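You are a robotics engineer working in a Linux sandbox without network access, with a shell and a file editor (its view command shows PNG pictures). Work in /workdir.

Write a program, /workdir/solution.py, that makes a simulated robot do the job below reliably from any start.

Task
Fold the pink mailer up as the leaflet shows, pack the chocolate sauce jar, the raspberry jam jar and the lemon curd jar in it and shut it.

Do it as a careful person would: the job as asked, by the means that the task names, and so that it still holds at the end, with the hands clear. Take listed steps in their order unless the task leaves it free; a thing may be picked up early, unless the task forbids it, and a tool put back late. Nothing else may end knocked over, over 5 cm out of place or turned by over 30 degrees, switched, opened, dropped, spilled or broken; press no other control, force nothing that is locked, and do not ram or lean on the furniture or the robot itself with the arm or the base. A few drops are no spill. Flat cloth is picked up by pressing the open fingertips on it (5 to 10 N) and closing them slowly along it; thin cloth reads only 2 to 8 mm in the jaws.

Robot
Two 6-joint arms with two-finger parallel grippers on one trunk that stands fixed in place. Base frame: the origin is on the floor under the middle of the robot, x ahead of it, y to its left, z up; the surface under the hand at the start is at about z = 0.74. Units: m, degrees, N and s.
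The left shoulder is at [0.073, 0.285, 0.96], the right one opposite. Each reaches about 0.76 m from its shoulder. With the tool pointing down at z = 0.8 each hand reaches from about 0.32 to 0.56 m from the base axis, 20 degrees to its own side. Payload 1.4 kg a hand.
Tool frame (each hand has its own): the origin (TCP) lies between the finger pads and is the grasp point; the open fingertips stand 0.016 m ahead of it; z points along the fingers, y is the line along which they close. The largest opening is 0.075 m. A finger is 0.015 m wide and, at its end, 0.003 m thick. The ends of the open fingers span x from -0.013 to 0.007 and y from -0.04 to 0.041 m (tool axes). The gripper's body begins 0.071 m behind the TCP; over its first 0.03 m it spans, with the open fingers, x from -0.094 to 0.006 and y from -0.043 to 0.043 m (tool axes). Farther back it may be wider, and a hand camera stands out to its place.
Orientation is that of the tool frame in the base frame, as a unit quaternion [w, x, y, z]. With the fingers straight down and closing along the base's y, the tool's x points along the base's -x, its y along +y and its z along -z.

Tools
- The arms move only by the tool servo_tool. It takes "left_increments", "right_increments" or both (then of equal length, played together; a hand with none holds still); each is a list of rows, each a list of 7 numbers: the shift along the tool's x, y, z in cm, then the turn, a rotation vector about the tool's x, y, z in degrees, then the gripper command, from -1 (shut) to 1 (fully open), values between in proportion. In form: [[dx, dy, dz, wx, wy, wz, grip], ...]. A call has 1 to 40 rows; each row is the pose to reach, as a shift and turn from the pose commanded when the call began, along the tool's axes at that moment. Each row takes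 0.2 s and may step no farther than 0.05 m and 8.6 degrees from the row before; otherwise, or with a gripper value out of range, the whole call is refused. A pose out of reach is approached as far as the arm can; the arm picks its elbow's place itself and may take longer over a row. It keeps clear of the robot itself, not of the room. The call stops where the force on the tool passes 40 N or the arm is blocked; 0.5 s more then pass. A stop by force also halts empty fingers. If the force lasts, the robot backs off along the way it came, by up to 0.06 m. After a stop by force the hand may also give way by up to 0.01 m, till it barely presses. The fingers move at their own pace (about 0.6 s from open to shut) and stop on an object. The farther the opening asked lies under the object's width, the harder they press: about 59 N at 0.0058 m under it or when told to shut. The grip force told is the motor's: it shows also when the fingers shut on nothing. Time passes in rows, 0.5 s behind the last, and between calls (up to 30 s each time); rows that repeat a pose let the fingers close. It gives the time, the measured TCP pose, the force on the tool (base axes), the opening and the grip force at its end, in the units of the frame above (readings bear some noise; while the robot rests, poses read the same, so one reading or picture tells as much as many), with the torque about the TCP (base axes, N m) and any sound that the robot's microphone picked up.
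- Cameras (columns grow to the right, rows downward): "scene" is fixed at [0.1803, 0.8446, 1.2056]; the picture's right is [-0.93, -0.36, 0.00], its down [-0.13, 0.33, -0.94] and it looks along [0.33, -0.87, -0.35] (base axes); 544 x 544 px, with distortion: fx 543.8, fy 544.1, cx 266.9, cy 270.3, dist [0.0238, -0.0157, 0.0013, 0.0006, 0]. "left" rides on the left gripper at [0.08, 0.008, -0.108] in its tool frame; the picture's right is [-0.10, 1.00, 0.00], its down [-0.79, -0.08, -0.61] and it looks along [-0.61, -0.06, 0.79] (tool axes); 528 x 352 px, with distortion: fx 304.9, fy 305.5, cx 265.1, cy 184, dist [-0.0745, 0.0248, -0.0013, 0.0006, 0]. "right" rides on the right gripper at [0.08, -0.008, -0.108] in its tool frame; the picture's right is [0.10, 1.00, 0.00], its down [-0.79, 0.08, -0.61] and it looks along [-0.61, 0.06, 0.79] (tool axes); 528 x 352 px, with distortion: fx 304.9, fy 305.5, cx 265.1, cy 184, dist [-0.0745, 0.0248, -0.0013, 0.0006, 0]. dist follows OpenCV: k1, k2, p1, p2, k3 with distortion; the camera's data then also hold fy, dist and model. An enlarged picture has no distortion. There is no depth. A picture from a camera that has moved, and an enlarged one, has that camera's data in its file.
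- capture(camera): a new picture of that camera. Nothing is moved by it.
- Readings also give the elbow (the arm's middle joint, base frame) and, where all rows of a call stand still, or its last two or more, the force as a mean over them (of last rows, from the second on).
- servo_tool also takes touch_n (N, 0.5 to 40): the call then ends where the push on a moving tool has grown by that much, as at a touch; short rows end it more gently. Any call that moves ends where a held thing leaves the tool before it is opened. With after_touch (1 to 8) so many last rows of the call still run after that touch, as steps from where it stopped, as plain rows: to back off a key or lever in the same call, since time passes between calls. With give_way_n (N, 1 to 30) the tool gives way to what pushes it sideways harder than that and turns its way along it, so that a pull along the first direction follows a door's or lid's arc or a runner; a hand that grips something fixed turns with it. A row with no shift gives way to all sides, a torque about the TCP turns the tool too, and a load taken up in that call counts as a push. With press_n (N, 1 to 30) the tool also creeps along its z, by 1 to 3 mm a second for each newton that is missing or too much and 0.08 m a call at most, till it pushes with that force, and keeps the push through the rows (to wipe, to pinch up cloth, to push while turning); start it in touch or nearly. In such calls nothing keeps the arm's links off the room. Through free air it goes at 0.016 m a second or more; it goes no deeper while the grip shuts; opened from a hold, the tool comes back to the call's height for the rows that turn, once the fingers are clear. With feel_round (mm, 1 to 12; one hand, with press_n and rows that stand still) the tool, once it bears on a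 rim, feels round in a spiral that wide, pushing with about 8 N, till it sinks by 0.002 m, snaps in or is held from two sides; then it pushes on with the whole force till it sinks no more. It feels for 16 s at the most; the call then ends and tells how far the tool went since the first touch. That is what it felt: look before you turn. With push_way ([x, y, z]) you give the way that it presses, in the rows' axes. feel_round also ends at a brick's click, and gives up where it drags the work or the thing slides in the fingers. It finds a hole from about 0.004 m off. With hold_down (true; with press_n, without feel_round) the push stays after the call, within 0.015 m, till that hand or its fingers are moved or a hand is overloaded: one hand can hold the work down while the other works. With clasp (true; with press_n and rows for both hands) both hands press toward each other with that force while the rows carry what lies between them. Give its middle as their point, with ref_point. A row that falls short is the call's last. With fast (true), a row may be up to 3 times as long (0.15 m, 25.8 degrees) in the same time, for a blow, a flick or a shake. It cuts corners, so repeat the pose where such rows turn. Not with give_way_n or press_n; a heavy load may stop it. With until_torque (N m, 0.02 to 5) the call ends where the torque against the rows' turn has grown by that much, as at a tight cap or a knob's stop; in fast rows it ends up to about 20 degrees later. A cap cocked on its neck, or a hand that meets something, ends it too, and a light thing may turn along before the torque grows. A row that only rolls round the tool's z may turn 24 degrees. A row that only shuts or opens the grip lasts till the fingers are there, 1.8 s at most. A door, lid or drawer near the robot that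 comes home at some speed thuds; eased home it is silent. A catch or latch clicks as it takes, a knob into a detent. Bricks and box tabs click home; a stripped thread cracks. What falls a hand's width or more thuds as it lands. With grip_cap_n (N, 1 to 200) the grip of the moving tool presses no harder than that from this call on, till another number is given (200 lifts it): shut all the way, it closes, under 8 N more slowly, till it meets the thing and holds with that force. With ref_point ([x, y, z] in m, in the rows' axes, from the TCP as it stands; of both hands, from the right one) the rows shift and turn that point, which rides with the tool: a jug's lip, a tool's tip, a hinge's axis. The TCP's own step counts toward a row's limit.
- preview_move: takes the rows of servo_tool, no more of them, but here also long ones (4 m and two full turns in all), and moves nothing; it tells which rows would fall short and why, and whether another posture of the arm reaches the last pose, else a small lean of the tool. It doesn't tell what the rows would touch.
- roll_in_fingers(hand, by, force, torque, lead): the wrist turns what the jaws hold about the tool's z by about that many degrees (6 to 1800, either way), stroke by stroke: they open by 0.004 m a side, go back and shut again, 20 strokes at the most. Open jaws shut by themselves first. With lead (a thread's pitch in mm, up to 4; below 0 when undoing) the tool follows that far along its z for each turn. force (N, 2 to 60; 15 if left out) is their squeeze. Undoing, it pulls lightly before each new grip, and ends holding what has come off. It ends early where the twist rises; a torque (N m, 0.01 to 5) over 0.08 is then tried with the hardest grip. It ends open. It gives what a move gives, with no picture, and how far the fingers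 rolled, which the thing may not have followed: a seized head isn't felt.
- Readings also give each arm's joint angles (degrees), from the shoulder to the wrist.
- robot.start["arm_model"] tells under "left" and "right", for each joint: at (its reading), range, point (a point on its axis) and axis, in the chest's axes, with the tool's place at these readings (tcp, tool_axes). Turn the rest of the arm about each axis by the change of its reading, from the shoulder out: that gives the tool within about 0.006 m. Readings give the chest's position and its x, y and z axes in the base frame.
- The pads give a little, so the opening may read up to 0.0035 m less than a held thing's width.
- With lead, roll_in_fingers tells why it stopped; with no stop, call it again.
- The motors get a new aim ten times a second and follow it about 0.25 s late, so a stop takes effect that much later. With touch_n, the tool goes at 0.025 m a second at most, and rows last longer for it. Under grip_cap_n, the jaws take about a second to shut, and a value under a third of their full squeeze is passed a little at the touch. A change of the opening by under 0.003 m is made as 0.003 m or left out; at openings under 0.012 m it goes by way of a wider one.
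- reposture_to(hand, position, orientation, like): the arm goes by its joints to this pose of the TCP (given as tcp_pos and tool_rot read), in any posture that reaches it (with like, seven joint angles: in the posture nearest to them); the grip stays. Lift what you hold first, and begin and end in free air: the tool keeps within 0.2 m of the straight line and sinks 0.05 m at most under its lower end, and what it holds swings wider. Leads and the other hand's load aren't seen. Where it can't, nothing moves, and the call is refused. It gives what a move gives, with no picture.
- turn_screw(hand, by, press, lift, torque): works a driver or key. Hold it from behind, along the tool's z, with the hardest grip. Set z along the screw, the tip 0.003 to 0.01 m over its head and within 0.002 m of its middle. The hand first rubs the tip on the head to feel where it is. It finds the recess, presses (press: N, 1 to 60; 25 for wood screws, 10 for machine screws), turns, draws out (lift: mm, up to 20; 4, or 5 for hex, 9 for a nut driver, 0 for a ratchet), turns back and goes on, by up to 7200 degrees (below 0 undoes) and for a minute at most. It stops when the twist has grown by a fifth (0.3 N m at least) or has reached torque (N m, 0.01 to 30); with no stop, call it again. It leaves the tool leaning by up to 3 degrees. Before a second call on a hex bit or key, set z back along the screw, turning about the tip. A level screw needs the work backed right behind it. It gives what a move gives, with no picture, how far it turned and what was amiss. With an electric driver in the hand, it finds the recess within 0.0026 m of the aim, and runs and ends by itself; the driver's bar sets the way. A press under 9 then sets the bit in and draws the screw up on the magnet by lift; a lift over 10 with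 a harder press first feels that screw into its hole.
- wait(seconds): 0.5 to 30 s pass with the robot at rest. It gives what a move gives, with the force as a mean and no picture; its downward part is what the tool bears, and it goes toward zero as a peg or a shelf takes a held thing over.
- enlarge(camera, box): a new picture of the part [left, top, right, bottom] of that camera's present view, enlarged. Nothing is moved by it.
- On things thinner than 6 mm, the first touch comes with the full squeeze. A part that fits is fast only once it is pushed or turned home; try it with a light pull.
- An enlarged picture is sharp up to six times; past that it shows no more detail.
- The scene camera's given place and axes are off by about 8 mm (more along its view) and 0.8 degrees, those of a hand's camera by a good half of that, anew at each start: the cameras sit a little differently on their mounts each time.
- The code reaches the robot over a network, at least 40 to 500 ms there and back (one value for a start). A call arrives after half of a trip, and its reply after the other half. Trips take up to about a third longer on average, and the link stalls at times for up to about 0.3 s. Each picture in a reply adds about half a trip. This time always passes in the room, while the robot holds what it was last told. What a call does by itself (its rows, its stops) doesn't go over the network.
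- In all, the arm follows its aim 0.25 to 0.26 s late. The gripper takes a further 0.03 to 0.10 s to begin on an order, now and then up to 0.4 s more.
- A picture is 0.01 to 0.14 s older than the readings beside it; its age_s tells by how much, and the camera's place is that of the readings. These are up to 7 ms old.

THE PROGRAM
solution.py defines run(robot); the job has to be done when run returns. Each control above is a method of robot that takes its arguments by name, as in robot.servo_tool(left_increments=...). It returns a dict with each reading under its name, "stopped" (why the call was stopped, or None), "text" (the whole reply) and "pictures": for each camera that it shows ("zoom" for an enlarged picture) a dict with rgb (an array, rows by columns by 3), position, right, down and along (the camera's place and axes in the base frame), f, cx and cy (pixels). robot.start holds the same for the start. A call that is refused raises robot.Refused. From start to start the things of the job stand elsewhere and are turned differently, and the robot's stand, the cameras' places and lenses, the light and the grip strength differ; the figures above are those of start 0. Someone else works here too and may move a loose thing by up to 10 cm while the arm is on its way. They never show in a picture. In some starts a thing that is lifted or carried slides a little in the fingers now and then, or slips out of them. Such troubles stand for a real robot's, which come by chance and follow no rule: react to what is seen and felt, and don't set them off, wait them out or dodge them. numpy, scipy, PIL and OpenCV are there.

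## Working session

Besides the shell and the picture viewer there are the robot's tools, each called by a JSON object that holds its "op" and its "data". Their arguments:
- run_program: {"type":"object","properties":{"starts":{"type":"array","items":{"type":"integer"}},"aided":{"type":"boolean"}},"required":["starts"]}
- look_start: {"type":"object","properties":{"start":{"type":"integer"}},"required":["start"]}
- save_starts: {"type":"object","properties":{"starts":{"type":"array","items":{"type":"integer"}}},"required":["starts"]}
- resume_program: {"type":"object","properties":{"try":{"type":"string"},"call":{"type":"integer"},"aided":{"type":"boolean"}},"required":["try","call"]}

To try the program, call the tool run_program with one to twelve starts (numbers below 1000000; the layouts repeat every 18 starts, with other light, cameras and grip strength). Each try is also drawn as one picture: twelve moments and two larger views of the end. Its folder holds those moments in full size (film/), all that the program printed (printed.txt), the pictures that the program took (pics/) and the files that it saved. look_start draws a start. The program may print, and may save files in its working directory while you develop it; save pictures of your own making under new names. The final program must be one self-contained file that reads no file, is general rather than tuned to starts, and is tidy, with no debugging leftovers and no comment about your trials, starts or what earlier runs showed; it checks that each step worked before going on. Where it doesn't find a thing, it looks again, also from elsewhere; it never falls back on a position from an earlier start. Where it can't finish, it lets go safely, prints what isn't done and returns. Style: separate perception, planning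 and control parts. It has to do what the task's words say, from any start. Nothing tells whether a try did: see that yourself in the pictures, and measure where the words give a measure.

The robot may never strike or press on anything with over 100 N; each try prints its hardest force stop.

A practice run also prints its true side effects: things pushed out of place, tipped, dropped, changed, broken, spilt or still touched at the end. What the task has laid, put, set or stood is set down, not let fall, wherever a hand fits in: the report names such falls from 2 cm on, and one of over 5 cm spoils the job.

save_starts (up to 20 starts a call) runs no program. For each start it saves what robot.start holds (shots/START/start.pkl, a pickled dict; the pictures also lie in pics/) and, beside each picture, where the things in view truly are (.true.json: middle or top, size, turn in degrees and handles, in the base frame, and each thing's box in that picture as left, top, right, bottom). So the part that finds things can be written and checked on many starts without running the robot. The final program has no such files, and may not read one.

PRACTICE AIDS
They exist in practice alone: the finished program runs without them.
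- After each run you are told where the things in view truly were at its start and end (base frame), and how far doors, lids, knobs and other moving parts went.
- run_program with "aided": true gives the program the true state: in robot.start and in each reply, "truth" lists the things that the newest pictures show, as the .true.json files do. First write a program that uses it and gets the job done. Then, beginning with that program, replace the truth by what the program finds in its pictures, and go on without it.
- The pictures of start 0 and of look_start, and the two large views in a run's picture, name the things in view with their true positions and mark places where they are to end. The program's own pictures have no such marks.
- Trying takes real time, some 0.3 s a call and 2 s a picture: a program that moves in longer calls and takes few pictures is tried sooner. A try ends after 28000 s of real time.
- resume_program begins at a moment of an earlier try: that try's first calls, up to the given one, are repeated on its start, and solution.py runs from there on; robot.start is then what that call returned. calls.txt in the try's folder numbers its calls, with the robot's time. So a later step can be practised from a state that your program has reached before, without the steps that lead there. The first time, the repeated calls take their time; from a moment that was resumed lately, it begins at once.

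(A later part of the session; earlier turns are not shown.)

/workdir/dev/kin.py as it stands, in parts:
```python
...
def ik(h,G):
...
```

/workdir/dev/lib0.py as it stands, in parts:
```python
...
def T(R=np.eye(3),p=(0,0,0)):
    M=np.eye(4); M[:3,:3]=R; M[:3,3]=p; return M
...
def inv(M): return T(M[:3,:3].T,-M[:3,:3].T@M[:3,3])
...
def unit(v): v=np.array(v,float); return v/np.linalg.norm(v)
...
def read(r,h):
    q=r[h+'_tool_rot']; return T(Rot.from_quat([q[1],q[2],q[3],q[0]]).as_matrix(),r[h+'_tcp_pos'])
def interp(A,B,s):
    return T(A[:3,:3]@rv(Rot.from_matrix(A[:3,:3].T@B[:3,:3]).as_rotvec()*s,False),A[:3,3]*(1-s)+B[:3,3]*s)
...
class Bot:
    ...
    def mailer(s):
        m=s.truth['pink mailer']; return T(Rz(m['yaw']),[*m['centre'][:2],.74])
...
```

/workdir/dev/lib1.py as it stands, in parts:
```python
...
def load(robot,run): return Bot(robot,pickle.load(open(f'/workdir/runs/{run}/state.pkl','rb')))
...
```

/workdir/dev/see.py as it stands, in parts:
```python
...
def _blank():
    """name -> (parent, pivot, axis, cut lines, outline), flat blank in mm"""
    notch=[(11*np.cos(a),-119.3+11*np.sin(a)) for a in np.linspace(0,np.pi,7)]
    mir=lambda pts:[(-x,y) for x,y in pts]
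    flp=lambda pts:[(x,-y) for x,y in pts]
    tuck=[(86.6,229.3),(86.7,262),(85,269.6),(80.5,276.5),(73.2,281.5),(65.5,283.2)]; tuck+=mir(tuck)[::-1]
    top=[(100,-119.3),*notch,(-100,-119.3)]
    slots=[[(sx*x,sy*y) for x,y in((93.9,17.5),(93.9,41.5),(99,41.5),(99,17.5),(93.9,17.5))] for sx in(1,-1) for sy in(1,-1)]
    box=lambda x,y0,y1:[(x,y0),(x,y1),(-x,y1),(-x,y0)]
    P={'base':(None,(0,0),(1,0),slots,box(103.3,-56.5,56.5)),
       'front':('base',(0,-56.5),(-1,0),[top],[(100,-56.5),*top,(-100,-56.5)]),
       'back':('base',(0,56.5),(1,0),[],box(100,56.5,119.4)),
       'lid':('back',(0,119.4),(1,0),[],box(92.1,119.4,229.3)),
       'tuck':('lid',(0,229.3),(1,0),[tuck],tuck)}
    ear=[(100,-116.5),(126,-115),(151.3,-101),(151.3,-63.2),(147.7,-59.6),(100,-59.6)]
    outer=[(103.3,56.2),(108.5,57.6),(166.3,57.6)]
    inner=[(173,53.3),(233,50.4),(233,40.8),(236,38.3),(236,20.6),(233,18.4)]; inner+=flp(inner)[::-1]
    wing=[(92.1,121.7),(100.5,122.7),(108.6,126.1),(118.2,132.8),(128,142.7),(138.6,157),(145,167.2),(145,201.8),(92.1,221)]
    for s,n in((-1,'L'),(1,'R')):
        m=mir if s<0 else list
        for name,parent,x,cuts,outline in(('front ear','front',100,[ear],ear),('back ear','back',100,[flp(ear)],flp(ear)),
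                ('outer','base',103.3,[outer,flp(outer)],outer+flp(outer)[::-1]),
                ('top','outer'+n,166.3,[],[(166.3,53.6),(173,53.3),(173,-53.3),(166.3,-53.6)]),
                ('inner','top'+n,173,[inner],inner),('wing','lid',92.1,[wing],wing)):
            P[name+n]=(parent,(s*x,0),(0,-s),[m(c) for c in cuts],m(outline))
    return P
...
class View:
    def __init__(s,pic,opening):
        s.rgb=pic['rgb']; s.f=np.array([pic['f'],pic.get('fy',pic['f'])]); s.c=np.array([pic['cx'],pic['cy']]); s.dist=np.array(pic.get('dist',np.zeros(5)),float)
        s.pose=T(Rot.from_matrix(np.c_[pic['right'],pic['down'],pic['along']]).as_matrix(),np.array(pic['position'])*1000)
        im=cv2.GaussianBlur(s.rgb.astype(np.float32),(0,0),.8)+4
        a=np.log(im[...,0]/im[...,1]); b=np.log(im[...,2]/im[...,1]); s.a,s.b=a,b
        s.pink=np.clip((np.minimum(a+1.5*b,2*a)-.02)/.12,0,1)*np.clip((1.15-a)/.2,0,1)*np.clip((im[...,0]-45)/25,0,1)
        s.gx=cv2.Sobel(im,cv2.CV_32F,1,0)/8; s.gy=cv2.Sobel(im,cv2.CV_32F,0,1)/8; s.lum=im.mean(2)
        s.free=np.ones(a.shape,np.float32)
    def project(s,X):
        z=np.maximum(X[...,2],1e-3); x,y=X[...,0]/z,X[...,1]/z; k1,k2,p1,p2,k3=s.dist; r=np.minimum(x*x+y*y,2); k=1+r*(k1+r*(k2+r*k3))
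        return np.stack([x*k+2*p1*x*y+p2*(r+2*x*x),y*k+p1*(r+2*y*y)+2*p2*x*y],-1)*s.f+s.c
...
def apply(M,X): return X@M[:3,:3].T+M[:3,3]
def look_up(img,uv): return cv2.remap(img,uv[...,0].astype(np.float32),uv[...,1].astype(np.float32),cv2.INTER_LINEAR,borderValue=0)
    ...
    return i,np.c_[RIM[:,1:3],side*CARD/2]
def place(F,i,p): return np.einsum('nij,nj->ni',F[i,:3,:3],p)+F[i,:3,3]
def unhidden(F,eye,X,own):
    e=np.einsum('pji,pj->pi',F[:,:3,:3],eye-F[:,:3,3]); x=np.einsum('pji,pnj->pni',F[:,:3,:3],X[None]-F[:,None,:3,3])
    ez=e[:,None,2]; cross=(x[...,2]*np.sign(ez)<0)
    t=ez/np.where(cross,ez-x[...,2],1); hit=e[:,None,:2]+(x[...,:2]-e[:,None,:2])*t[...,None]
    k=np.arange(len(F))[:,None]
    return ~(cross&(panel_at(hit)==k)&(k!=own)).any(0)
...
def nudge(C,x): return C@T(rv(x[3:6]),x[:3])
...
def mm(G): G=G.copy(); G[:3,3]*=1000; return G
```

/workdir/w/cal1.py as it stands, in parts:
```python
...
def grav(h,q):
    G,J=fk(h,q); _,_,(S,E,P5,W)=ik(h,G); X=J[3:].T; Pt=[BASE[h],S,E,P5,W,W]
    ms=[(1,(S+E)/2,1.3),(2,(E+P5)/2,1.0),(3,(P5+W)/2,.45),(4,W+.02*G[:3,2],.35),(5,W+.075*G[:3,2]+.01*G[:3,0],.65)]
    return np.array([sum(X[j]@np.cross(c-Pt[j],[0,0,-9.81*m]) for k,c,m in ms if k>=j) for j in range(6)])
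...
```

View /workdir/w/a.png

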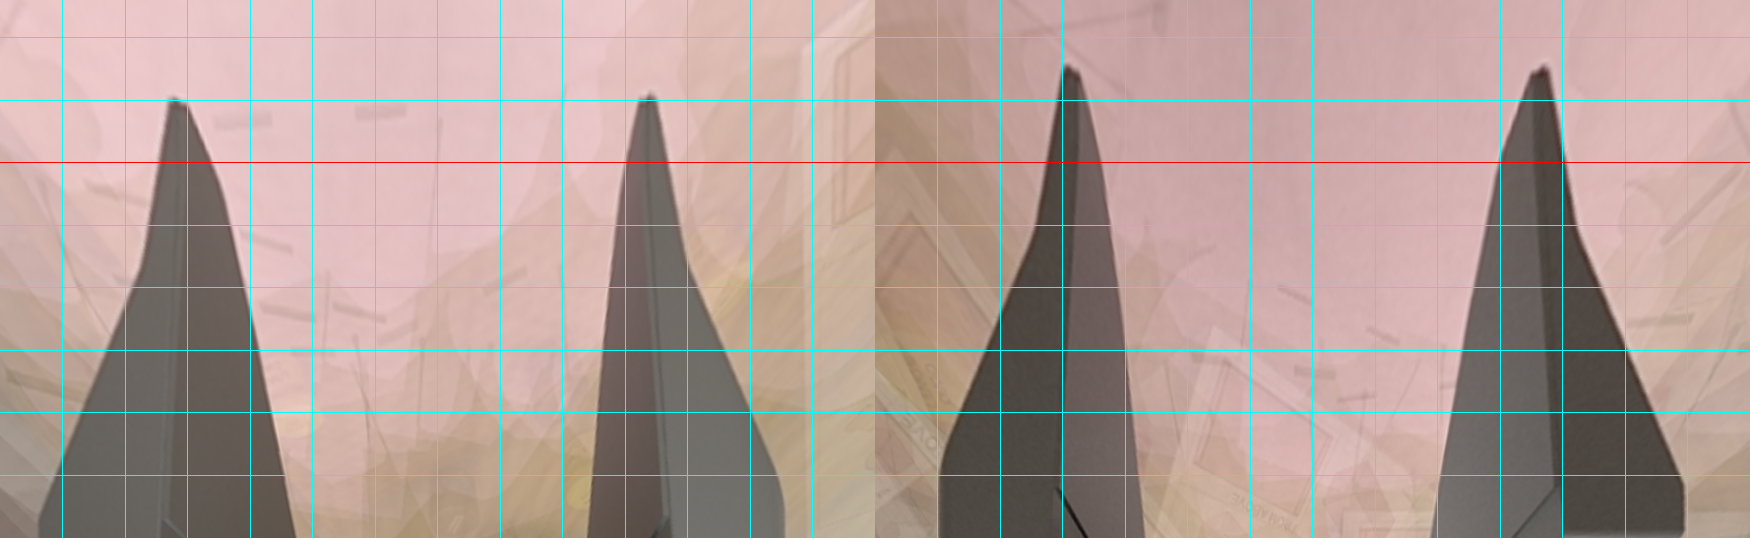

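```bash
cd /workdir; cat > w/fing2.py <<'E'
import sys; sys.path.insert(0,'/workdir/dev')
from lib1 import *
from see import *
V0=np.array([(5,59.5,-48),(5,44,-11),(5,39.5,16),(4,37.5,16),(-4,37.5,14),(-15,37.7,3),(-45,39,-27)],float)
def samples(V):
    out=[];tn=[]
    for sg in(1,-1):
        for a,b,k,lo,hi in zip(V[:-1],V[1:],(10,10,3,0,4,8),(.15,.1,.2,0,.2,.1),(.9,.92,.8,0,.9,.9)):
            for s in np.linspace(lo,hi,k): out.append((a+(b-a)*s)*[1,sg,1]); tn.append((unit(b-a)*[1,sg,1],sg))
    return np.array(out),np.array([t for t,_ in tn]),np.array([s for _,s in tn])
data=[]
for k in range(18):
    s=pickle.load(open(f'shots/{k}/start.pkl','rb'))
    for h in('left','right'):
        v=View(s['pictures'][h],75); data.append([v,inv(mm(read(s,h)))@v.pose,np.zeros(6),cv2.GaussianBlur(v.rgb[...,0].astype('f4'),(0,0),.7)])
def proj(d,V,x=None):
    p,t,sg=samples(V); I=inv(nudge(d[1],d[2] if x is None else x)); uv=d[0].project(apply(I,p)); tt=d[0].project(apply(I,p+t))-uv
    n=np.c_[-tt[:,1],tt[:,0]]*sg[:,None]; return uv,n/np.linalg.norm(n,axis=1)[:,None]
for d in data:
    uv,n=proj(d,V0); best=max(((np.clip(look_up(d[3],(uv+[a,b]+3*n)[None])-look_up(d[3],(uv+[a,b]-3*n)[None]),-60,60).sum(),a,b) for a in range(-26,27,2) for b in range(-26,27,2)))
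    d[2][:2]=-np.array(best[1:])*.42
V=V0.copy(); free=[(0,1),(1,1),(1,2),(2,1),(2,0),(4,2),(5,2),(5,1),(6,1)]
for it,R in enumerate((7,6,5,4,3,3,2,2)):
    n_=len(data)*6+len(free); H=np.diag(np.r_[np.tile([1/9]*3+[1/.16]*3,len(data)),[1/9]*len(free)]); g=-H@np.r_[np.concatenate([d[2] for d in data]),[V[f]-V0[f] for f in free]]; res=[]
    for j,d in enumerate(data):
        uv,n=proj(d,V); t=np.arange(-R,R+.01,.25); pr=look_up(d[3],uv[:,None]+(t+.5)[None,:,None]*n[:,None])-look_up(d[3],uv[:,None]+(t-.5)[None,:,None]*n[:,None])
        w=np.maximum(pr,0)**2; r=(w*t).sum(1)/(w.sum(1)+1e-6); wt=(pr.max(1)>10)/(1+(r/(R/3))**2)/.5; res.append(np.where(pr.max(1)>10,r,np.nan))
        J=np.zeros((len(uv),n_))
        for a in range(6): J[:,6*j+a]=((proj(d,V,d[2]+np.eye(6)[a]*.01)[0]-uv)*n).sum(1)/.01
        for a,f in enumerate(free): W=V.copy(); W[f]+=.01; J[:,6*len(data)+a]=((proj(d,W)[0]-uv)*n).sum(1)/.01
        H+=(J.T*wt)@J; g+=J.T@(wt*r)
    x=np.linalg.solve(H,g)
    for j,d in enumerate(data): d[2]+=x[6*j:6*j+6]
    for a,f in enumerate(free): V[f]+=x[6*len(data)+a]
res=np.array(res); print(V.round(2)); X=np.array([d[2] for d in data]); print(X.mean(0),X.std(0)); print(X[::2].mean(0),X[1::2].mean(0)); print(np.nanmedian(res,0).round(1)); print(np.nanmedian(np.abs(res),1).round(2))
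for k in(9,7,11): print(k,X[2*k].round(1),X[2*k+1].round(1))
E
python3 w/fing2.py
```

```text
[[  5.    59.86 -48.  ]
 [  5.    44.54 -11.43]
 [  4.75  39.88  16.  ]
 [  4.    37.5   16.  ]
 [ -4.    37.5   18.5 ]
 [-15.    36.86   4.14]
 [-45.    39.04 -27.  ]]
[ 0.6442  0.6605  0.0576 -0.0278  0.0851  0.0781] [2.5768 2.5484 5.4997 0.291  0.1635 0.2677]
[ 1.5112  0.9333  1.1494 -0.0045  0.0887  0.0361] [-0.2228  0.3876 -1.0342 -0.0511  0.0815  0.1201]
[-0.   0.1 -0.   0.   0.   0.  -0.   0.  -0.   0.  -0.  -0.  -0.  -0.  -0.   0.  -0.  -0.  -0.  -0.1 -0.1  0.1 -0.   0.   0.  -0.1 -0.2  0.   0.1  0.   0.
  0.  -0.  -0.  -0.1 -0.   0.  -0.  -0.   0.  -0.  -0.  -0.   0.   0.   0.   0.   0.   0.   0.   0.   0.   0.   0.   0.  -0.   0.1  0.  -0.   0.  -0.1 -0.2
  0.1  0.1  0.   0.1  0.   0.  -0.  -0. ]
[0.04 0.08 0.07 0.09 0.05 0.06 0.06 0.06 0.08 0.08 0.07 0.07 0.06 0.08 0.07 0.07 0.05 0.06 0.08 0.11 0.07 0.07 0.06 0.08 0.04 0.07 0.09 0.08 0.05 0.06 0.08
 0.06 0.05 0.05 0.06 0.07]
9 [ 3.1 -3.1  0.2 -0.1  0.3  0.3] [-1.2  0.2 -1.4 -0.7 -0.2 -0. ]
7 [ 3.  -3.1 -3.5  0.1  0.4  0.5] [-0.7 -3.7 -0.6  0.5 -0.   0.4]
11 [-0.5  2.   5.4 -0.3  0.   0.3] [ 0.6  0.1 -2.8 -0.1  0.1  0. ]
```

```bash
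cd /workdir
cat > w/fric.py <<'E'
import sys,glob; sys.path.insert(0,'/workdir/dev')
from kin import *
exec(open('w/cal1.py').read().split("def grav")[1].split("def dif")[0].join(["def grav",""]))
for k in(9,7,11):
    tr=pickle.load(open(f'runs/020_start{k}/trace.pkl','rb'))
    for h in('left','right'):
        D=[];prev=None
        for cmd,hs,r in tr:
            if h not in hs or 'short by' in r['text']: continue
            q=ik(h,read(r,h))[0]; qc=ik(h,cmd[h])[0]
            if prev is not None:
                a=ik(h,interp(prev,cmd[h],.85))[0]; D.append((qc-q,np.tanh((qc-a)/.4),grav(h,q)))
            prev=cmd[h]
        e,s,g=map(np.array,zip(*D)); o=[]
        for j in range(6):
            A=np.c_[s[:,j],np.ones(len(s))]; c=np.linalg.lstsq(A,e[:,j],rcond=None)[0]; o.append('%5.2f%+5.2f(%.2f)'%(*c,(A@c-e[:,j]).std()))
        print(k,h[0],*o)
E
python3 w/fric.py
```

```text
9 l  0.92-0.60(2.78) -0.93+0.84(5.10) -0.84-0.51(4.23)  0.10-0.25(0.51)  0.56-0.21(1.46)  2.63-2.27(7.68)
9 r  0.12+0.07(0.18)  0.46-0.10(0.26)  0.37-0.07(0.36)  0.12+0.07(0.27)  0.21+0.02(0.15)  0.12+0.08(0.24)
7 l  0.10+0.04(0.13)  0.25+0.05(0.16)  0.11-0.07(0.25)  0.17+0.03(0.20)  0.21+0.04(0.17)  0.13-0.05(0.15)
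7 r  0.13+0.08(0.13)  0.26-0.09(0.18)  0.27-0.04(0.31)  0.25+0.02(0.27)  0.22-0.03(0.14)  0.13-0.02(0.19)
11 l  0.09-0.05(0.13)  0.51+0.17(0.22)  0.51-0.30(0.43)  0.17+0.14(0.31)  0.10-0.07(0.11)  0.14-0.11(0.15)
11 r  0.01+0.06(0.11)  0.22+0.01(0.26)  0.07-0.05(0.46)  0.01+0.06(0.31)  0.15-0.00(0.14)  0.15-0.01(0.17)
```

```bash
cd /workdir
cat > dev/s1_geom.py <<'E'
"""Fold a roll-end mailer, pack three jars in it and shut it.

Lengths are in mm and angles in degrees. The mailer's frame lies on the table under the middle of its
base: X to its right, Y toward its lid, Z up. Strokes are written for the left side (side = -1) and
mirrored for the right one (side = +1).
"""
import cv2
import numpy as np
from scipy.optimize import least_squares
from scipy.spatial.transform import Rotation

# ----------------------------------------------------------------------------------------------
# Geometry
# ----------------------------------------------------------------------------------------------
UP = np.array([0., 0., 1.])
LEFT, RIGHT = -1, 1
TABLE = 740.0


def turn(vector):
    return Rotation.from_rotvec(np.array(vector, float), degrees=True).as_matrix()


def turn_of(matrix):
    return Rotation.from_matrix(matrix).as_rotvec(degrees=True)


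def frame(rotation=np.eye(3), position=(0, 0, 0)):
    pose = np.eye(4)
    pose[:3, :3], pose[:3, 3] = rotation, position
    return pose


def inverse(pose):
    return frame(pose[:3, :3].T, -pose[:3, :3].T @ pose[:3, 3])


def apply(pose, points):
    return np.asarray(points, float) @ pose[:3, :3].T + pose[:3, 3]


def nudge(pose, x):
    """The pose shifted by x[:3] and turned by x[3:6] in its own axes."""
    return pose @ frame(turn(x[3:6]), x[:3])


def difference(a, b):
    d = inverse(a) @ b
    return np.r_[d[:3, 3], turn_of(d[:3, :3])]


def between(a, b, share):
    return nudge(a, difference(a, b) * share)


def shifted(pose, shift):
    return frame(pose[:3, :3], pose[:3, 3] + shift)


def on_table(x, y, yaw):
    return frame(turn(UP * yaw), (x, y, TABLE))


def polar(angle):
    return np.array([np.cos(np.radians(angle)), np.sin(np.radians(angle))])


def norm(v):
    return np.linalg.norm(v, axis=-1)


# ----------------------------------------------------------------------------------------------
# Model of the arms
# ----------------------------------------------------------------------------------------------
UPPER_ARM, FOREARM, ELBOW_KINK, WRIST, HAND, FINGER_OFFSET = 264.1, 252.1, np.radians(13.74), 74.0, 166.3, 44.0
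JOINT_LOW = np.array([-148, -88, 2, -88, 2, -118.])
JOINT_HIGH = np.array([148, 118, 175, 88, 178, 118.])
STIFFNESS = np.radians([80, 80, 80, 10, 10, 10.])       # N m per degree of the servos
FLEX = np.array([.04, .04, .04, .9, .9, .9])             # degrees per N m that the motors do not see
OPENING = 75.0
TIP = np.array([0, 0, 16.])
FINGER = np.array([(5, 0, 16), (5, 2.4, 16), (-4, 0, 16), (-4, 2.4, 16), (5, 7, -11), (5, 22.4, -48), (5, 22.4, -71),
                   (5, 2.5, -71), (-15, 0, 4), (-45, 1.5, -27), (-94, 2.5, -57), (-94, 20, -57), (-94, 20, -71)])
FINGER_SILHOUETTE = [[(5, 59.86, -48), (5, 44.54, -11.43), (4.75, 39.88, 16), (4, 37.5, 16)],
                     [(-4, 37.5, 18.5), (-15, 36.86, 4.14), (-45, 39.04, -27)]]


def arm_base(side):
    return np.array([60.2, -300. * side, 960.])


def joints_for(side, pose):
    """Joint angles that put the tool at the pose, and the reach that is left over."""
    x, z = pose[:3, 0], pose[:3, 2]
    wrist = pose[:3, 3] - HAND * z - FINGER_OFFSET * x - arm_base(side)
    azimuth = np.arctan2(wrist[1], wrist[0])
    out = np.array([np.cos(azimuth), np.sin(azimuth), 0])
    pitch = np.arctan2(z @ out, z[2]) % (2 * np.pi)
    a, b = wrist @ out - 20 - WRIST * np.sin(pitch), wrist[2] - WRIST * np.cos(pitch)
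    bend = np.arccos(np.clip((a * a + b * b - UPPER_ARM ** 2 - FOREARM ** 2) / (2 * UPPER_ARM * FOREARM), -1, 1))
    shoulder = np.arctan2(a, b) - np.arctan2(FOREARM * np.sin(bend), UPPER_ARM + FOREARM * np.cos(bend))
    elbow = bend + ELBOW_KINK
    x0 = np.cos(pitch) * out - np.sin(pitch) * UP
    swing = np.arccos(np.clip(z[0] * out[1] - z[1] * out[0], -1, 1))
    roll = np.arctan2(np.cross(x, x0) @ z, x0 @ x)
    angles = np.degrees([-azimuth, shoulder, elbow, pitch - shoulder - elbow, swing, roll])
    return angles, UPPER_ARM + FOREARM - np.hypot(a, b)


def arm_chain(side, angles):
    """Tool pose, and a point and the direction of each joint's axis."""
    a, b, c, d, e, f = np.radians(angles)
    out, across = np.array([np.cos(a), -np.sin(a), 0]), np.array([np.sin(a), np.cos(a), 0])

    def way(pitch):
        return np.sin(pitch) * out + np.cos(pitch) * UP
    links = [arm_base(side), 20 * out, UPPER_ARM * way(b), FOREARM * way(b + c - ELBOW_KINK), WRIST * way(b + c + d), np.zeros(3)]
    points = np.cumsum(links, axis=0)
    x0, z = way(b + c + d + np.pi / 2), np.sin(e) * way(b + c + d) - np.cos(e) * across
    x = np.cos(f) * x0 + np.sin(f) * np.cross(x0, z)
    pose = frame(np.c_[x, np.cross(z, x), z], points[5] + HAND * z + FINGER_OFFSET * x)
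    return pose, points, np.array([-UP, across, across, across, -x0, -z])


def joint_torques(points, axes, at, force):
    return (axes * np.cross((at - points) / 1000, force)).sum(1)


def gravity_torques(side, angles):
    pose, p, axes = arm_chain(side, angles)
    masses = [(1.3, (p[1] + p[2]) / 2), (1.0, (p[2] + p[3]) / 2), (.45, (p[3] + p[4]) / 2),
              (.35, p[4] + 20 * pose[:3, 2]), (.65, p[4] + pose[:3, :3] @ (10, 0, 75))]
    return sum(joint_torques(p, axes, at, -9.81 * mass * UP) * (np.arange(6) <= k + 1) for k, (mass, at) in enumerate(masses))


def comfort(side, pose):
    """How far the pose keeps from the arm's limits; below 0 it is out of reach."""
    angles, slack = joints_for(side, pose)
    return min(slack / 3, (angles - JOINT_LOW).min(), (JOINT_HIGH - angles).min())


def hand_rotation(head, pitch=0, roll=0):
    """head: where the hand's camera looks, from X; pitch points the fingers that way, roll to the left of it."""
    return turn(UP * head) @ turn((roll, 0, 0)) @ turn((0, -pitch, 0)) @ np.diag([-1., 1, -1])


def finger_tip(which, opening):
    return np.array([0, which * opening / 2, 16])


# ----------------------------------------------------------------------------------------------
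# Model of the mailer
# ----------------------------------------------------------------------------------------------
CARD = 3.0


def blank_panels():
    """name -> (parent, hinge point, hinge direction, cut lines, outline), all in the flat blank."""
    def mirrored(points):
        return [(-x, y) for x, y in points]

    def flipped(points):
        return [(x, -y) for x, y in points]

    def strip(x, y0, y1):
        return [(x, y0), (x, y1), (-x, y1), (-x, y0)]
    notch = [(11 * c, -119.3 + 11 * s) for c, s in polar(np.linspace(0, 180, 7)).T]
    lip = [(100, -119.3), *notch, (-100, -119.3)]
    tuck = [(86.6, 229.3), (86.7, 262), (85, 269.6), (80.5, 276.5), (73.2, 281.5), (65.5, 283.2)]
    tuck += mirrored(tuck)[::-1]
    slot = [(93.9, 17.5), (93.9, 41.5), (99, 41.5), (99, 17.5), (93.9, 17.5)]
    slots = [slot, mirrored(slot), flipped(slot), flipped(mirrored(slot))]
    ear = [(100, -116.5), (126, -115), (151.3, -101), (151.3, -63.2), (147.7, -59.6), (100, -59.6)]
    outer = [(103.3, 56.2), (108.5, 57.6), (166.3, 57.6)]
    top = [(166.3, 53.6), (173, 53.3)]
    inner = [(173, 53.3), (233, 50.4), (233, 40.8), (236, 38.3), (236, 20.6), (233, 18.4)]
    inner += flipped(inner)[::-1]
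    wing = [(92.1, 121.7), (100.5, 122.7), (108.6, 126.1), (118.2, 132.8), (128, 142.7), (138.6, 157), (145, 167.2),
            (145, 201.8), (92.1, 221)]
    panels = {'base': (None, (0, 0), (1, 0), slots, strip(103.3, -56.5, 56.5)),
              'front': ('base', (0, -56.5), (-1, 0), [lip], [(100, -56.5), *lip, (-100, -56.5)]),
              'back': ('base', (0, 56.5), (1, 0), [], strip(100, 56.5, 119.4)),
              'lid': ('back', (0, 119.4), (1, 0), [], strip(92.1, 119.4, 229.3)),
              'tuck': ('lid', (0, 229.3), (1, 0), [tuck], tuck)}
    for side in (LEFT, RIGHT):
        sided = mirrored if side == LEFT else list
        for name, parent, x, cuts, outline in (
                ('front ear', 'front', 100, [ear], ear),
                ('back ear', 'back', 100, [flipped(ear)], flipped(ear)),
                ('outer wall', 'base', 103.3, [outer, flipped(outer)], outer + flipped(outer)[::-1]),
                ('wall top', part(side, 'outer wall'), 166.3, [top, flipped(top)], top + flipped(top)[::-1]),
                ('inner wall', part(side, 'wall top'), 173, [inner], inner),
                ('wing', 'lid', 92.1, [wing], wing)):
            panels[part(side, name)] = (parent, (side * x, 0), (0, -side), [sided(c) for c in cuts], sided(outline))
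    return panels


def part(side, name=''):
    return ('left ' if side == LEFT else 'right ') + name


PANELS = blank_panels()
NAMES = list(PANELS)
MAP_ORIGIN = np.array([250, 130])


def panel_map():
    """Half-millimetre raster of the flat blank that holds each panel's number."""
    numbers = np.full((860, 1000), -1, np.int32)
    shapes = [(PANELS[name][4], k) for k, name in enumerate(NAMES)] + [(slot, -1) for slot in PANELS['base'][3]]
    for outline, number in shapes:
        cv2.fillPoly(numbers, [np.round((np.array(outline) + MAP_ORIGIN) * 2).astype(np.int32)], number)
    return numbers


PANEL_MAP = panel_map()


def panel_at(xy):
    cell = np.clip(np.round((xy + MAP_ORIGIN) * 2).astype(int), 0, np.array(PANEL_MAP.shape[::-1]) - 1)
    return PANEL_MAP[cell[..., 1], cell[..., 0]]


def rim_samples():
    """Points along all cut edges: panel number, place, direction of the edge, outward direction."""
    rows = []
    for number, name in enumerate(NAMES):
        for cut in PANELS[name][3]:
            for a, b in zip(np.array(cut[:-1], float), np.array(cut[1:], float)):
                length = norm(b - a)
                along = (b - a) / length
                out = np.array([along[1], -along[0]])
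                if panel_at((a + b) / 2 + 1.2 * out) == number:
                    out = -out
                count = round(length / 3) if length > 4 else 0
                rows += [(number, *(a + (b - a) * (k + .5) / count), 0, *along, 0, *out, 0) for k in range(count)]
    rows = np.array(rows)
    return rows[:, 0].astype(int), rows[:, 1:4], rows[:, 4:7], rows[:, 7:10]


def face_samples(step):
    grid = np.stack(np.meshgrid(np.arange(-240, 241, step), np.arange(-115, 290, step), [0.]), -1).reshape(-1, 3)
    numbers = panel_at(grid[:, :2])
    return numbers[numbers >= 0], grid[numbers >= 0]


RIM_PANEL, RIM_POINT, RIM_ALONG, RIM_OUT = rim_samples()
FACE_PANEL, FACE_POINT = face_samples(12)


def panel_frames(angles):
    """For each panel, the pose that takes it from the flat blank to its place in the mailer's frame."""
    frames = {'base': frame(position=UP * CARD / 2)}
    for name in NAMES[1:]:
        parent, point, axis = PANELS[name][:3]
        rotation, point = turn(np.array([*axis, 0.]) * angles.get(name, 0.)), np.array([*point, 0.])
        frames[name] = frames[parent] @ frame(rotation, point - rotation @ point)
    return np.array([frames[name] for name in NAMES])


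def placed(frames, numbers, points):
    return np.einsum('nij,nj->ni', frames[numbers, :3, :3], points) + frames[numbers, :3, 3]


def in_sight(frames, eye, points, numbers):
    """Which points are not hidden from the eye by a panel other than their own."""
    eyes = np.einsum('pji,pj->pi', frames[:, :3, :3], eye - frames[:, :3, 3])[:, None]
    local = np.einsum('pji,pnj->pni', frames[:, :3, :3], points[None] - frames[:, None, :3, 3])
    crosses = local[..., 2] * eyes[..., 2] < 0
    share = eyes[..., 2] / np.where(crosses, eyes[..., 2] - local[..., 2], 1)
    hit = panel_at(eyes[..., :2] + (local[..., :2] - eyes[..., :2]) * share[..., None])
    each = np.arange(len(frames))[:, None]
    return ~(crosses & (hit == each) & (each != numbers)).any(0)


class Mailer:
    """What is believed about the mailer: where it lies and how far each crease is folded."""

    def __init__(self, place, angles=()):
        self.place = np.array(place, float)
        self.angles = dict(dict.fromkeys(NAMES[1:], 0.), **dict(angles))

    @property
    def pose(self):
        return on_table(*self.place)

    def but(self, angles):
        return Mailer(self.place, {**self.angles, **angles})

    def point(self, name, flat):
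        """Where a point of a panel is in the mailer's frame."""
        return apply(panel_frames(self.angles)[NAMES.index(name)], flat)

    def hand(self, side, point, head, pitch=0, roll=0, at=TIP):
        """Tool pose that puts the tool's point `at` on a point, all as written for the left side."""
        if side == RIGHT:
            point, head, roll, at = np.multiply(point, (-1, 1, 1)), 180 - head, -roll, np.multiply(at, (1, -1, 1))
        rotation = hand_rotation(head, pitch, roll)
        return self.pose @ frame(rotation, point - rotation @ at)

    def vector(self, side, vector):
        return self.pose[:3, :3] @ np.multiply(vector, (-side, 1, 1))

    def local(self, side, point):
        return apply(inverse(self.pose), point) * (-side, 1, 1)
E
cat > dev/s2_see.py <<'E'
from s1_geom import *

# ----------------------------------------------------------------------------------------------
# Perception
# ----------------------------------------------------------------------------------------------


def ramp(value, low, high):
    return np.clip((value - low) / (high - low), 0, 1)


def sample(image, pixels):
    grid = np.atleast_3d(pixels.astype(np.float32)) if pixels.ndim == 3 else pixels.astype(np.float32)[None]
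    values = cv2.remap(image, grid[..., 0], grid[..., 1], cv2.INTER_LINEAR, borderValue=0)
    return values if pixels.ndim == 3 else values[0]


def camera_pose(picture):
    axes = Rotation.from_matrix(np.c_[picture['right'], picture['down'], picture['along']]).as_matrix()
    return frame(axes, np.array(picture['position']) * 1000)


class View:
    """A hand camera's picture, prepared for finding things in it."""

    def __init__(self, picture, camera, mount, opening):
        self.rgb, self.camera = picture['rgb'], camera
        self.focal = np.array([picture['f'], picture.get('fy', picture['f'])])
        self.centre = np.array([picture['cx'], picture['cy']])
        self.distortion = np.array(picture.get('dist', np.zeros(5)), float)
        self.smooth = image = cv2.GaussianBlur(self.rgb.astype(np.float32), (0, 0), .8) + 4
        self.red, self.blue = np.log(image[..., 0] / image[..., 1]), np.log(image[..., 2] / image[..., 1])
        self.pink = (ramp(np.minimum(self.red + 1.5 * self.blue, 2 * self.red), .02, .14) * ramp(self.red, 1.15, .95)
                     * ramp(image[..., 0], 45, 70))
        self.slope = cv2.Sobel(image, cv2.CV_32F, 1, 0) / 8, cv2.Sobel(image, cv2.CV_32F, 0, 1) / 8
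        self.light = image.mean(2)
        self.clear = np.ones(self.pink.shape, np.float32)
        bar = [(x, y, z) for x in (6, -94) for y in (-62, 62) for z in (-62, -75)]
        for solid in [(FINGER + (0, opening / 2, 0)) * (1, which, 1) for which in (1, -1)] + [bar]:
            self.hide(apply(inverse(mount), solid))

    def hide(self, corners):
        """Leave out what a convex solid, given in the camera's frame, covers."""
        hull = cv2.convexHull(self.project(corners).astype(np.int32))
        cv2.fillConvexPoly(self.clear, hull, 0)
        cv2.polylines(self.clear, [hull], True, 0, 13)

    def project(self, points):
        x, y = np.moveaxis(points[..., :2] / np.maximum(points[..., 2:], 5), -1, 0)
        k1, k2, p1, p2, k3 = self.distortion
        r = np.minimum(x * x + y * y, 2)
        k = 1 + r * (k1 + r * (k2 + r * k3))
        return np.stack([x * k + 2 * p1 * x * y + p2 * (r + 2 * x * x),
                         y * k + p1 * (r + 2 * y * y) + 2 * p2 * x * y], -1) * self.focal + self.centre

    def pixels(self, points):
        return self.project(apply(inverse(self.camera), points))

    def card_edges(self, pixels, normals, reach):
        """Along each normal: offsets, and how much each looks like an edge with pink card behind it."""
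        steps = np.arange(-reach - 3., reach + 4)
        at = pixels[:, None] + steps[None, :, None] * normals[:, None]
        gx, gy = (sample(slope, at) for slope in self.slope)
        nx, ny = normals[:, None, None, 0], normals[:, None, None, 1]
        across, along, pink = norm(gx * nx + gy * ny), norm(gx * ny - gy * nx), sample(self.pink, at)
        before, here, after = across[:, 2:-4], across[:, 3:-3], across[:, 4:-2]
        contrast = np.maximum(here - 1.5 * along[:, 3:-3], 0) / (sample(self.light, at)[:, 3:-3] + 25)
        weight = ((here >= before) * (here > after) * pink[:, :-6] * (1 - .4 * pink[:, 5:-1])
                  * contrast ** 2 / (contrast ** 2 + .04 ** 2) * sample(self.clear, at)[:, 3:-3])
        return steps[3:-3] + np.clip((after - before) / (4 * here - 2 * before - 2 * after + 1e-6), -.5, .5), weight


class Rim:
    """The part of the card's cut edges that a camera (posed in the mailer's frame) should see."""

    def __init__(self, view, camera, angles):
        frames, eye, to_camera = panel_frames(angles), camera[:3, 3], inverse(camera)
        facing = np.sign(((eye - frames[:, :3, 3]) * frames[:, :3, 2]).sum(1))
        flat = RIM_POINT + np.outer(facing[RIM_PANEL], UP * CARD / 2)
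        points = placed(frames, RIM_PANEL, flat)
        pixels = view.project(apply(to_camera, points))
        along, out = (view.project(apply(to_camera, placed(frames, RIM_PANEL, flat + d))) - pixels for d in (RIM_ALONG, RIM_OUT))
        length = norm(along) + 1e-9
        normals = along[:, ::-1] * (1, -1) / length[:, None]
        outward = (normals * out).sum(1)
        keep = (apply(to_camera, points)[:, 2] > 40) & (np.abs(outward) > .12) & (sample(view.clear, pixels) > .99)
        keep[keep] = in_sight(frames, eye, points[keep], RIM_PANEL[keep])
        self.view, self.panel, self.flat, self.pixels = view, RIM_PANEL[keep], flat[keep], pixels[keep]
        self.normals, self.length = (normals * np.sign(outward)[:, None])[keep], np.minimum(length, 1.5)[keep]

    def matches(self, sigma):
        """Offsets of nearby picture edges from each rim point, and their weights."""
        if not len(self.panel):
            return np.zeros((0, 1)), np.zeros((0, 1))
        offsets, weights = self.view.card_edges(self.pixels, self.normals, int(2.5 * sigma + 1))
        return offsets, weights * np.exp(-.5 * (offsets / sigma) ** 2)

    def support(self, sigma=1.5):
        return self.matches(sigma)[1].max(1)

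    def agreement(self, names=NAMES):
        """Share of the named panels' visible rim that lies on a picture edge."""
        weight = self.length * np.isin(self.panel, [NAMES.index(name) for name in names])
        return (weight * ramp(self.support(), .1, .3)).sum() / (weight.sum() + 5)

    def motion(self, camera, frames):
        moved = self.view.project(apply(inverse(camera), placed(frames, self.panel, self.flat)))
        return ((moved - self.pixels) * self.normals).sum(1)


def align(views, model, spread, sigmas=(7, 5, 3.5, 2.5, 1.7, 1.2, 1, 1)):
    """Fit x, of prior 0 +- spread, so that model(x) = (cameras, angles) lays the rim on the pictures' edges."""
    x, prior = np.zeros(len(spread)), np.diag(1 / np.square(spread, dtype=float))
    for sigma in sigmas:
        information, pull = prior.copy(), -prior @ x
        cameras, angles = model(x)
        varied = [(c, panel_frames(a)) for c, a in map(model, x + .05 * np.eye(len(x)))]
        for k, view in enumerate(views):
            rim = Rim(view, cameras[k], angles)
            offsets, weights = rim.matches(sigma)
            total = weights.sum(1)
            weight = rim.length * total / (total + .25) / (2 * sigma) ** 2
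            slope = np.array([rim.motion(c[k], frames) / .05 for c, frames in varied])
            information += (slope * weight) @ slope.T
            pull += slope @ (weight * (weights * offsets).sum(1) / (total + 1e-9))
        x += np.linalg.solve(information, pull)
    return x, information


def locate_camera(view, mailer):
    """Pose of a camera in the mailer's frame from one picture of it, when its reading is degrees off."""
    camera = inverse(mailer.pose) @ view.camera
    rim = Rim(view, camera, mailer.angles)
    if len(rim.panel) < 60:
        return None
    weights = view.card_edges(rim.pixels, rim.normals, 70)[1].astype(np.float32)
    weights = cv2.blur(cv2.dilate(weights, np.ones((1, 5))), (5, 1)) * rim.length[:, None]
    slope = np.array([rim.motion(nudge(camera, np.r_[0, 0, 0, e * .1]), panel_frames(mailer.angles)) / .1 for e in np.eye(3)])
    wide = np.arange(-9, 9.1, .5)
    turns = np.stack(np.meshgrid(wide, wide, np.arange(-7.5, 7.6, 1.5)), -1).reshape(-1, 3)
    columns = np.clip(np.round(turns @ slope).astype(int) + 70, 0, 140)
    camera = nudge(camera, np.r_[0, 0, 0, turns[weights[np.arange(len(weights)), columns].sum(1).argmax()]])
    x, information = align([view], lambda x: ([nudge(camera, x)], mailer.angles), [20, 20, 20, 5, 5, 5], (7, 7, 5, 5, 3.5, 2.5, 1.7, 1.2, 1, 1))
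    camera = nudge(camera, x)
    return (camera, information) if Rim(view, camera, mailer.angles).agreement() > .7 else None


def search_mailer(views, angles, centre, span):
    """Coarse search for the place (x, y, yaw) at which the card's shape covers the pink in the pictures."""
    frames = panel_frames(angles)
    inside = placed(frames, FACE_PANEL[::3], FACE_POINT[::3])
    halo = RIM_POINT[::6] + 14 * RIM_OUT[::6]
    free = panel_at(halo[:, :2]) < 0
    halo = placed(frames, RIM_PANEL[::6][free], halo[free])
    halo = halo[halo[:, 2] < 8]
    points, signs = np.r_[inside, halo], np.r_[np.ones(len(inside)), -np.ones(len(halo))]
    evidence = [cv2.blur(view.clear * (2 * view.pink - 1), (5, 5)) for view in views]
    best, span = np.array(centre, float), np.array(span, float)
    for step in (np.array([16, 16, 7.]), np.array([5, 5, 2.])):
        xs, ys, yaws = (c + np.arange(-(s // d), s // d + 1) * d for c, s, d in zip(best, span, step))
        shifts = np.stack(np.meshgrid(xs, ys, [0.]), -1).reshape(-1, 1, 3)
        found = []
        for yaw in yaws:
            world = apply(on_table(0, 0, yaw), points) + shifts
            score = sum(sample(e, view.pixels(world)) for e, view in zip(evidence, views)) @ signs
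            found.append((score.max(), *shifts[score.argmax(), 0, :2], yaw))
        best, span = np.array(max(found)[1:]), step * 1.3
    return best


def fit_mailer(views, mailer, loose=(), spread=(12, 12, 5)):
    """The mailer with its place, and the creases in `loose` (name -> degrees of doubt), fitted to the views."""
    loose = dict(loose)
    n = 3 + len(loose)

    def believed(x):
        return Mailer(mailer.place + x[:3], {**mailer.angles, **{name: mailer.angles[name] + d for name, d in zip(loose, x[3:n])}})

    def model(x):
        m = believed(x)
        return [inverse(m.pose) @ nudge(view.camera, x[n + 6 * k:]) for k, view in enumerate(views)], m.angles
    x, _ = align(views, model, [*spread, *loose.values(), *[1, 1, 1, .25, .25, .25] * len(views)])
    return believed(x), [Rim(view, camera, believed(x).angles) for view, camera in zip(views, model(x)[0])]


def scan_crease(views, mailer, names, candidates):
    """The angle, of the candidates, at which the named creases best explain the pictures."""
    def score(angle):
        angles = mailer.but(dict.fromkeys(names, angle)).angles
        rims = [Rim(view, inverse(mailer.pose) @ view.camera, angles) for view in views]
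        return sum(((rim.support(2.5) - .2) * rim.length).sum() for rim in rims)
    return max(candidates, key=score)


def fit_mount(views, mount):
    """How a camera sits off its nominal mount, from the silhouette of the open fingers; with its information."""
    image = cv2.GaussianBlur(np.mean([view.rgb[..., 0] for view in views], 0).astype(np.float32), (0, 0), .7)
    points, ways, hands = [], [], []
    for which in (1, -1):
        for line in FINGER_SILHOUETTE:
            for a, b in zip(np.array(line[:-1]) * (1, which, 1), np.array(line[1:]) * (1, which, 1)):
                for share in np.linspace(.2, .85, int(np.clip(norm(b - a) / 3, 3, 10))):
                    points.append(a + (b - a) * share), ways.append((b - a) / norm(b - a)), hands.append(which)
    points, ways = np.array(points), np.array(ways)

    def pixels(x, points=points):
        return views[0].project(apply(inverse(nudge(mount, x)), points))
    x, prior = np.zeros(6), np.diag(1 / np.square([3, 3, 5.5, .45, .45, .45]))
    along = pixels(x, points + ways) - pixels(x)
    normals = along[:, ::-1] * (-1, 1) * (np.array(hands) / norm(along))[:, None]

    def contrast(x):
        return np.clip(sample(image, pixels(x) + 3 * normals) - sample(image, pixels(x) - 3 * normals), -60, 60).sum()
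    x = max((np.array([a, b, c, 0, 0, 0.]) for a in range(-11, 12) for b in range(-11, 12) for c in (-10, 0, 10)), key=contrast)
    for reach in (7, 6, 5, 4, 3, 3, 2, 2):
        steps = np.arange(-reach, reach + .01, .25)
        at = pixels(x)[:, None] + steps[None, :, None] * normals[:, None]
        rise = np.maximum(sample(image, at + .5 * normals[:, None]) - sample(image, at - .5 * normals[:, None]), 0)
        offset = (rise ** 2 * steps).sum(1) / ((rise ** 2).sum(1) + 1e-6)
        weight = 2 * (rise.max(1) > 6) / (1 + (3 * offset / reach) ** 2)
        slope = np.array([((pixels(x + .01 * e) - pixels(x)) * normals).sum(1) / .01 for e in np.eye(6)])
        information = prior + (slope * weight) @ slope.T
        x = x + np.linalg.solve(information, slope @ (weight * offset) - prior @ x)
    return x, information


def whitener(information, floor):
    return np.linalg.cholesky(np.linalg.inv(np.linalg.inv(information) + np.diag(np.square(floor)))).T


def solve_calibration(sightings, mounts, mount_fits, mailer):
    """Joint offsets and camera mounts of both arms, and the place of the blank that they looked at.

    A sighting is (side, joint angles, camera pose in the mailer's frame, its information).
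    """
    weights = [whitener(s[3], [.7, .7, .7, .15, .15, .15]) for s in sightings]
    mount_weights = {side: whitener(fit[1], [.5, .5, .5, .05, .05, .05]) for side, fit in mount_fits.items()}

    def unpack(x):
        return x[:3], {LEFT: x[3:9], RIGHT: x[9:15]}, {LEFT: x[15:21], RIGHT: x[21:27]}

    def errors(x):
        shift, offsets, tilts = unpack(x)
        to_mailer = inverse(on_table(*(mailer.place + shift)))
        return [weight @ difference(camera, to_mailer @ nudge(arm_chain(side, angles + offsets[side])[0] @ mounts[side], tilts[side]))
                for (side, angles, camera, _), weight in zip(sightings, weights)]

    def residuals(x):
        tilts = unpack(x)[2]
        return np.concatenate([*errors(x), x[3:15] / 1.6, *(mount_weights[s] @ (tilts[s] - mount_fits[s][0]) for s in tilts)])
    x = least_squares(residuals, np.r_[np.zeros(15), mount_fits[LEFT][0], mount_fits[RIGHT][0]], max_nfev=6).x
    shift, offsets, tilts = unpack(x)
    return offsets, {side: nudge(mounts[side], tilts[side]) for side in tilts}, Mailer(mailer.place + shift), norm(np.array(errors(x)))
E
cat > w/t_cal.py <<'E'
import sys,time; sys.path.insert(0,'/workdir/dev')
import pickle, lib0
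from s2_see import *
def rd(r,h): G=lib0.read(r,h); G[:3,3]*=1000; return G
for k in(9,7,11):
    SH=pickle.load(open(f'runs/020_start{k}/shots.pkl','rb')); m=SH[0]['truth']['pink mailer']; t0=time.time(); V=[]; mounts={}
    for s in SH:
        h=s['h']; side=-1 if h=='left' else 1; tool=rd(s['read'],h); cam=camera_pose(s['pic']); mounts[side]=inverse(tool)@cam
        q=joints_for(side,tool)[0]; w=s['read'][h+'_gripper_width']*1000
        V.append((side,q+FLEX*gravity_torques(side,q),View(s['pic'],cam,mounts[side],w),w))
    t0=time.time(); M=Mailer(search_mailer([V[0][2],V[16][2]],{},(380,0,0),(200,280,180))); print(k,M.place,m['centre'],m['yaw'],round(time.time()-t0,1))
    S=[(side,q,*locate_camera(v,M)) for side,q,v,w in V]
    for sel in(list(range(32)),[0,1,2,3,4,16,17,18,19,20],[6,7,8,9,10,22,23,24,25,26]):
        t0=time.time(); mf={s:fit_mount([V[i][2] for i in sel if V[i][0]==s and V[i][3]>70],mounts[s]) for s in mounts}
        off,mt,M2,e=solve_calibration([S[i] for i in sel],mounts,mf,M)
        E=np.array([np.r_[apply(c@inverse(mt[s]),TIP)-apply(inverse(M2.pose)@arm_chain(s,q+off[s])[0],TIP)] for s,q,c,_ in S])
        print('  ',M2.place.round(1),off[-1].round(1),off[1].round(1),'e',e.mean().round(1),e.max().round(1),'rms',np.sqrt((E**2).mean(0)).round(2),round(time.time()-t0,1))
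E
python3 w/t_cal.py
```

```text
9 [310.   5. -93.] [0.32, 0.003, 0.741] -96.0 2.9
   [321.3   4.7 -96.7] [ 1.6 -0.4 -0.5 -1.7  2.7 -3.7] [ 0.6  0.1 -0.4  0.3  0.5 -2. ] e 1.6 3.1 rms [0.93 0.72 0.47] 1.2
   [322.    6.3 -96.4] [ 1.6 -0.3 -0.5 -1.5  2.9 -3.3] [ 0.4  0.2 -0.6  0.2  0.4 -2. ] e 1.4 1.9 rms [1.08 0.93 0.66] 0.7
   [321.2   4.2 -96.7] [ 1.5 -0.4 -0.4 -1.8  2.6 -3.5] [ 0.5 -0.1 -0.2  0.2  0.5 -1.9] e 1.4 2.0 rms [1.06 0.96 0.46] 0.7
7 [ 354.  -70. -100.] [0.354, -0.07, 0.741] -98.0 2.7
   [355.7 -69.2 -98.2] [-0.4 -0.6  0.6 -0.9 -1.1 -0.4] [-0.  -0.6  0.4 -1.   0.4  2. ] e 1.4 2.8 rms [0.74 0.54 0.65] 1.4
   [355.5 -68.7 -98.1] [-0.2 -0.6  0.5 -0.7 -0.9 -0. ] [-0.2 -0.7  0.5 -1.   0.2  1.8] e 1.4 2.0 rms [0.91 0.61 0.75] 0.6
   [355.4 -69.5 -98.4] [-0.3 -0.7  0.8 -1.1 -0.8 -0.2] [-0.1 -0.5  0.4 -0.9  0.3  1.7] e 1.2 1.6 rms [0.87 0.73 0.68] 0.7
11 [343.  21. -79.] [0.348, 0.031, 0.741] -81.0 2.8
   [352.5  35.  -80.5] [ 0.  -0.8  0.9 -1.5  1.5  1.3] [-0.2 -0.4  0.2 -1.8  0.4 -0.9] e 1.6 3.2 rms [0.86 0.57 0.57] 1.4
   [352.7  36.4 -80.6] [ 0.  -1.   1.2 -1.6  1.7  1.4] [-0.3 -0.4  0.  -1.8  0.3 -1.2] e 1.4 2.0 rms [1.03 0.69 0.69] 0.7
   [352.9  34.2 -80.6] [-0.  -0.7  0.7 -1.4  1.5  1.2] [-0.1 -0.4  0.3 -1.7  0.3 -0.9] e 1.4 2.2 rms [1.03 0.83 0.6 ] 0.7
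```

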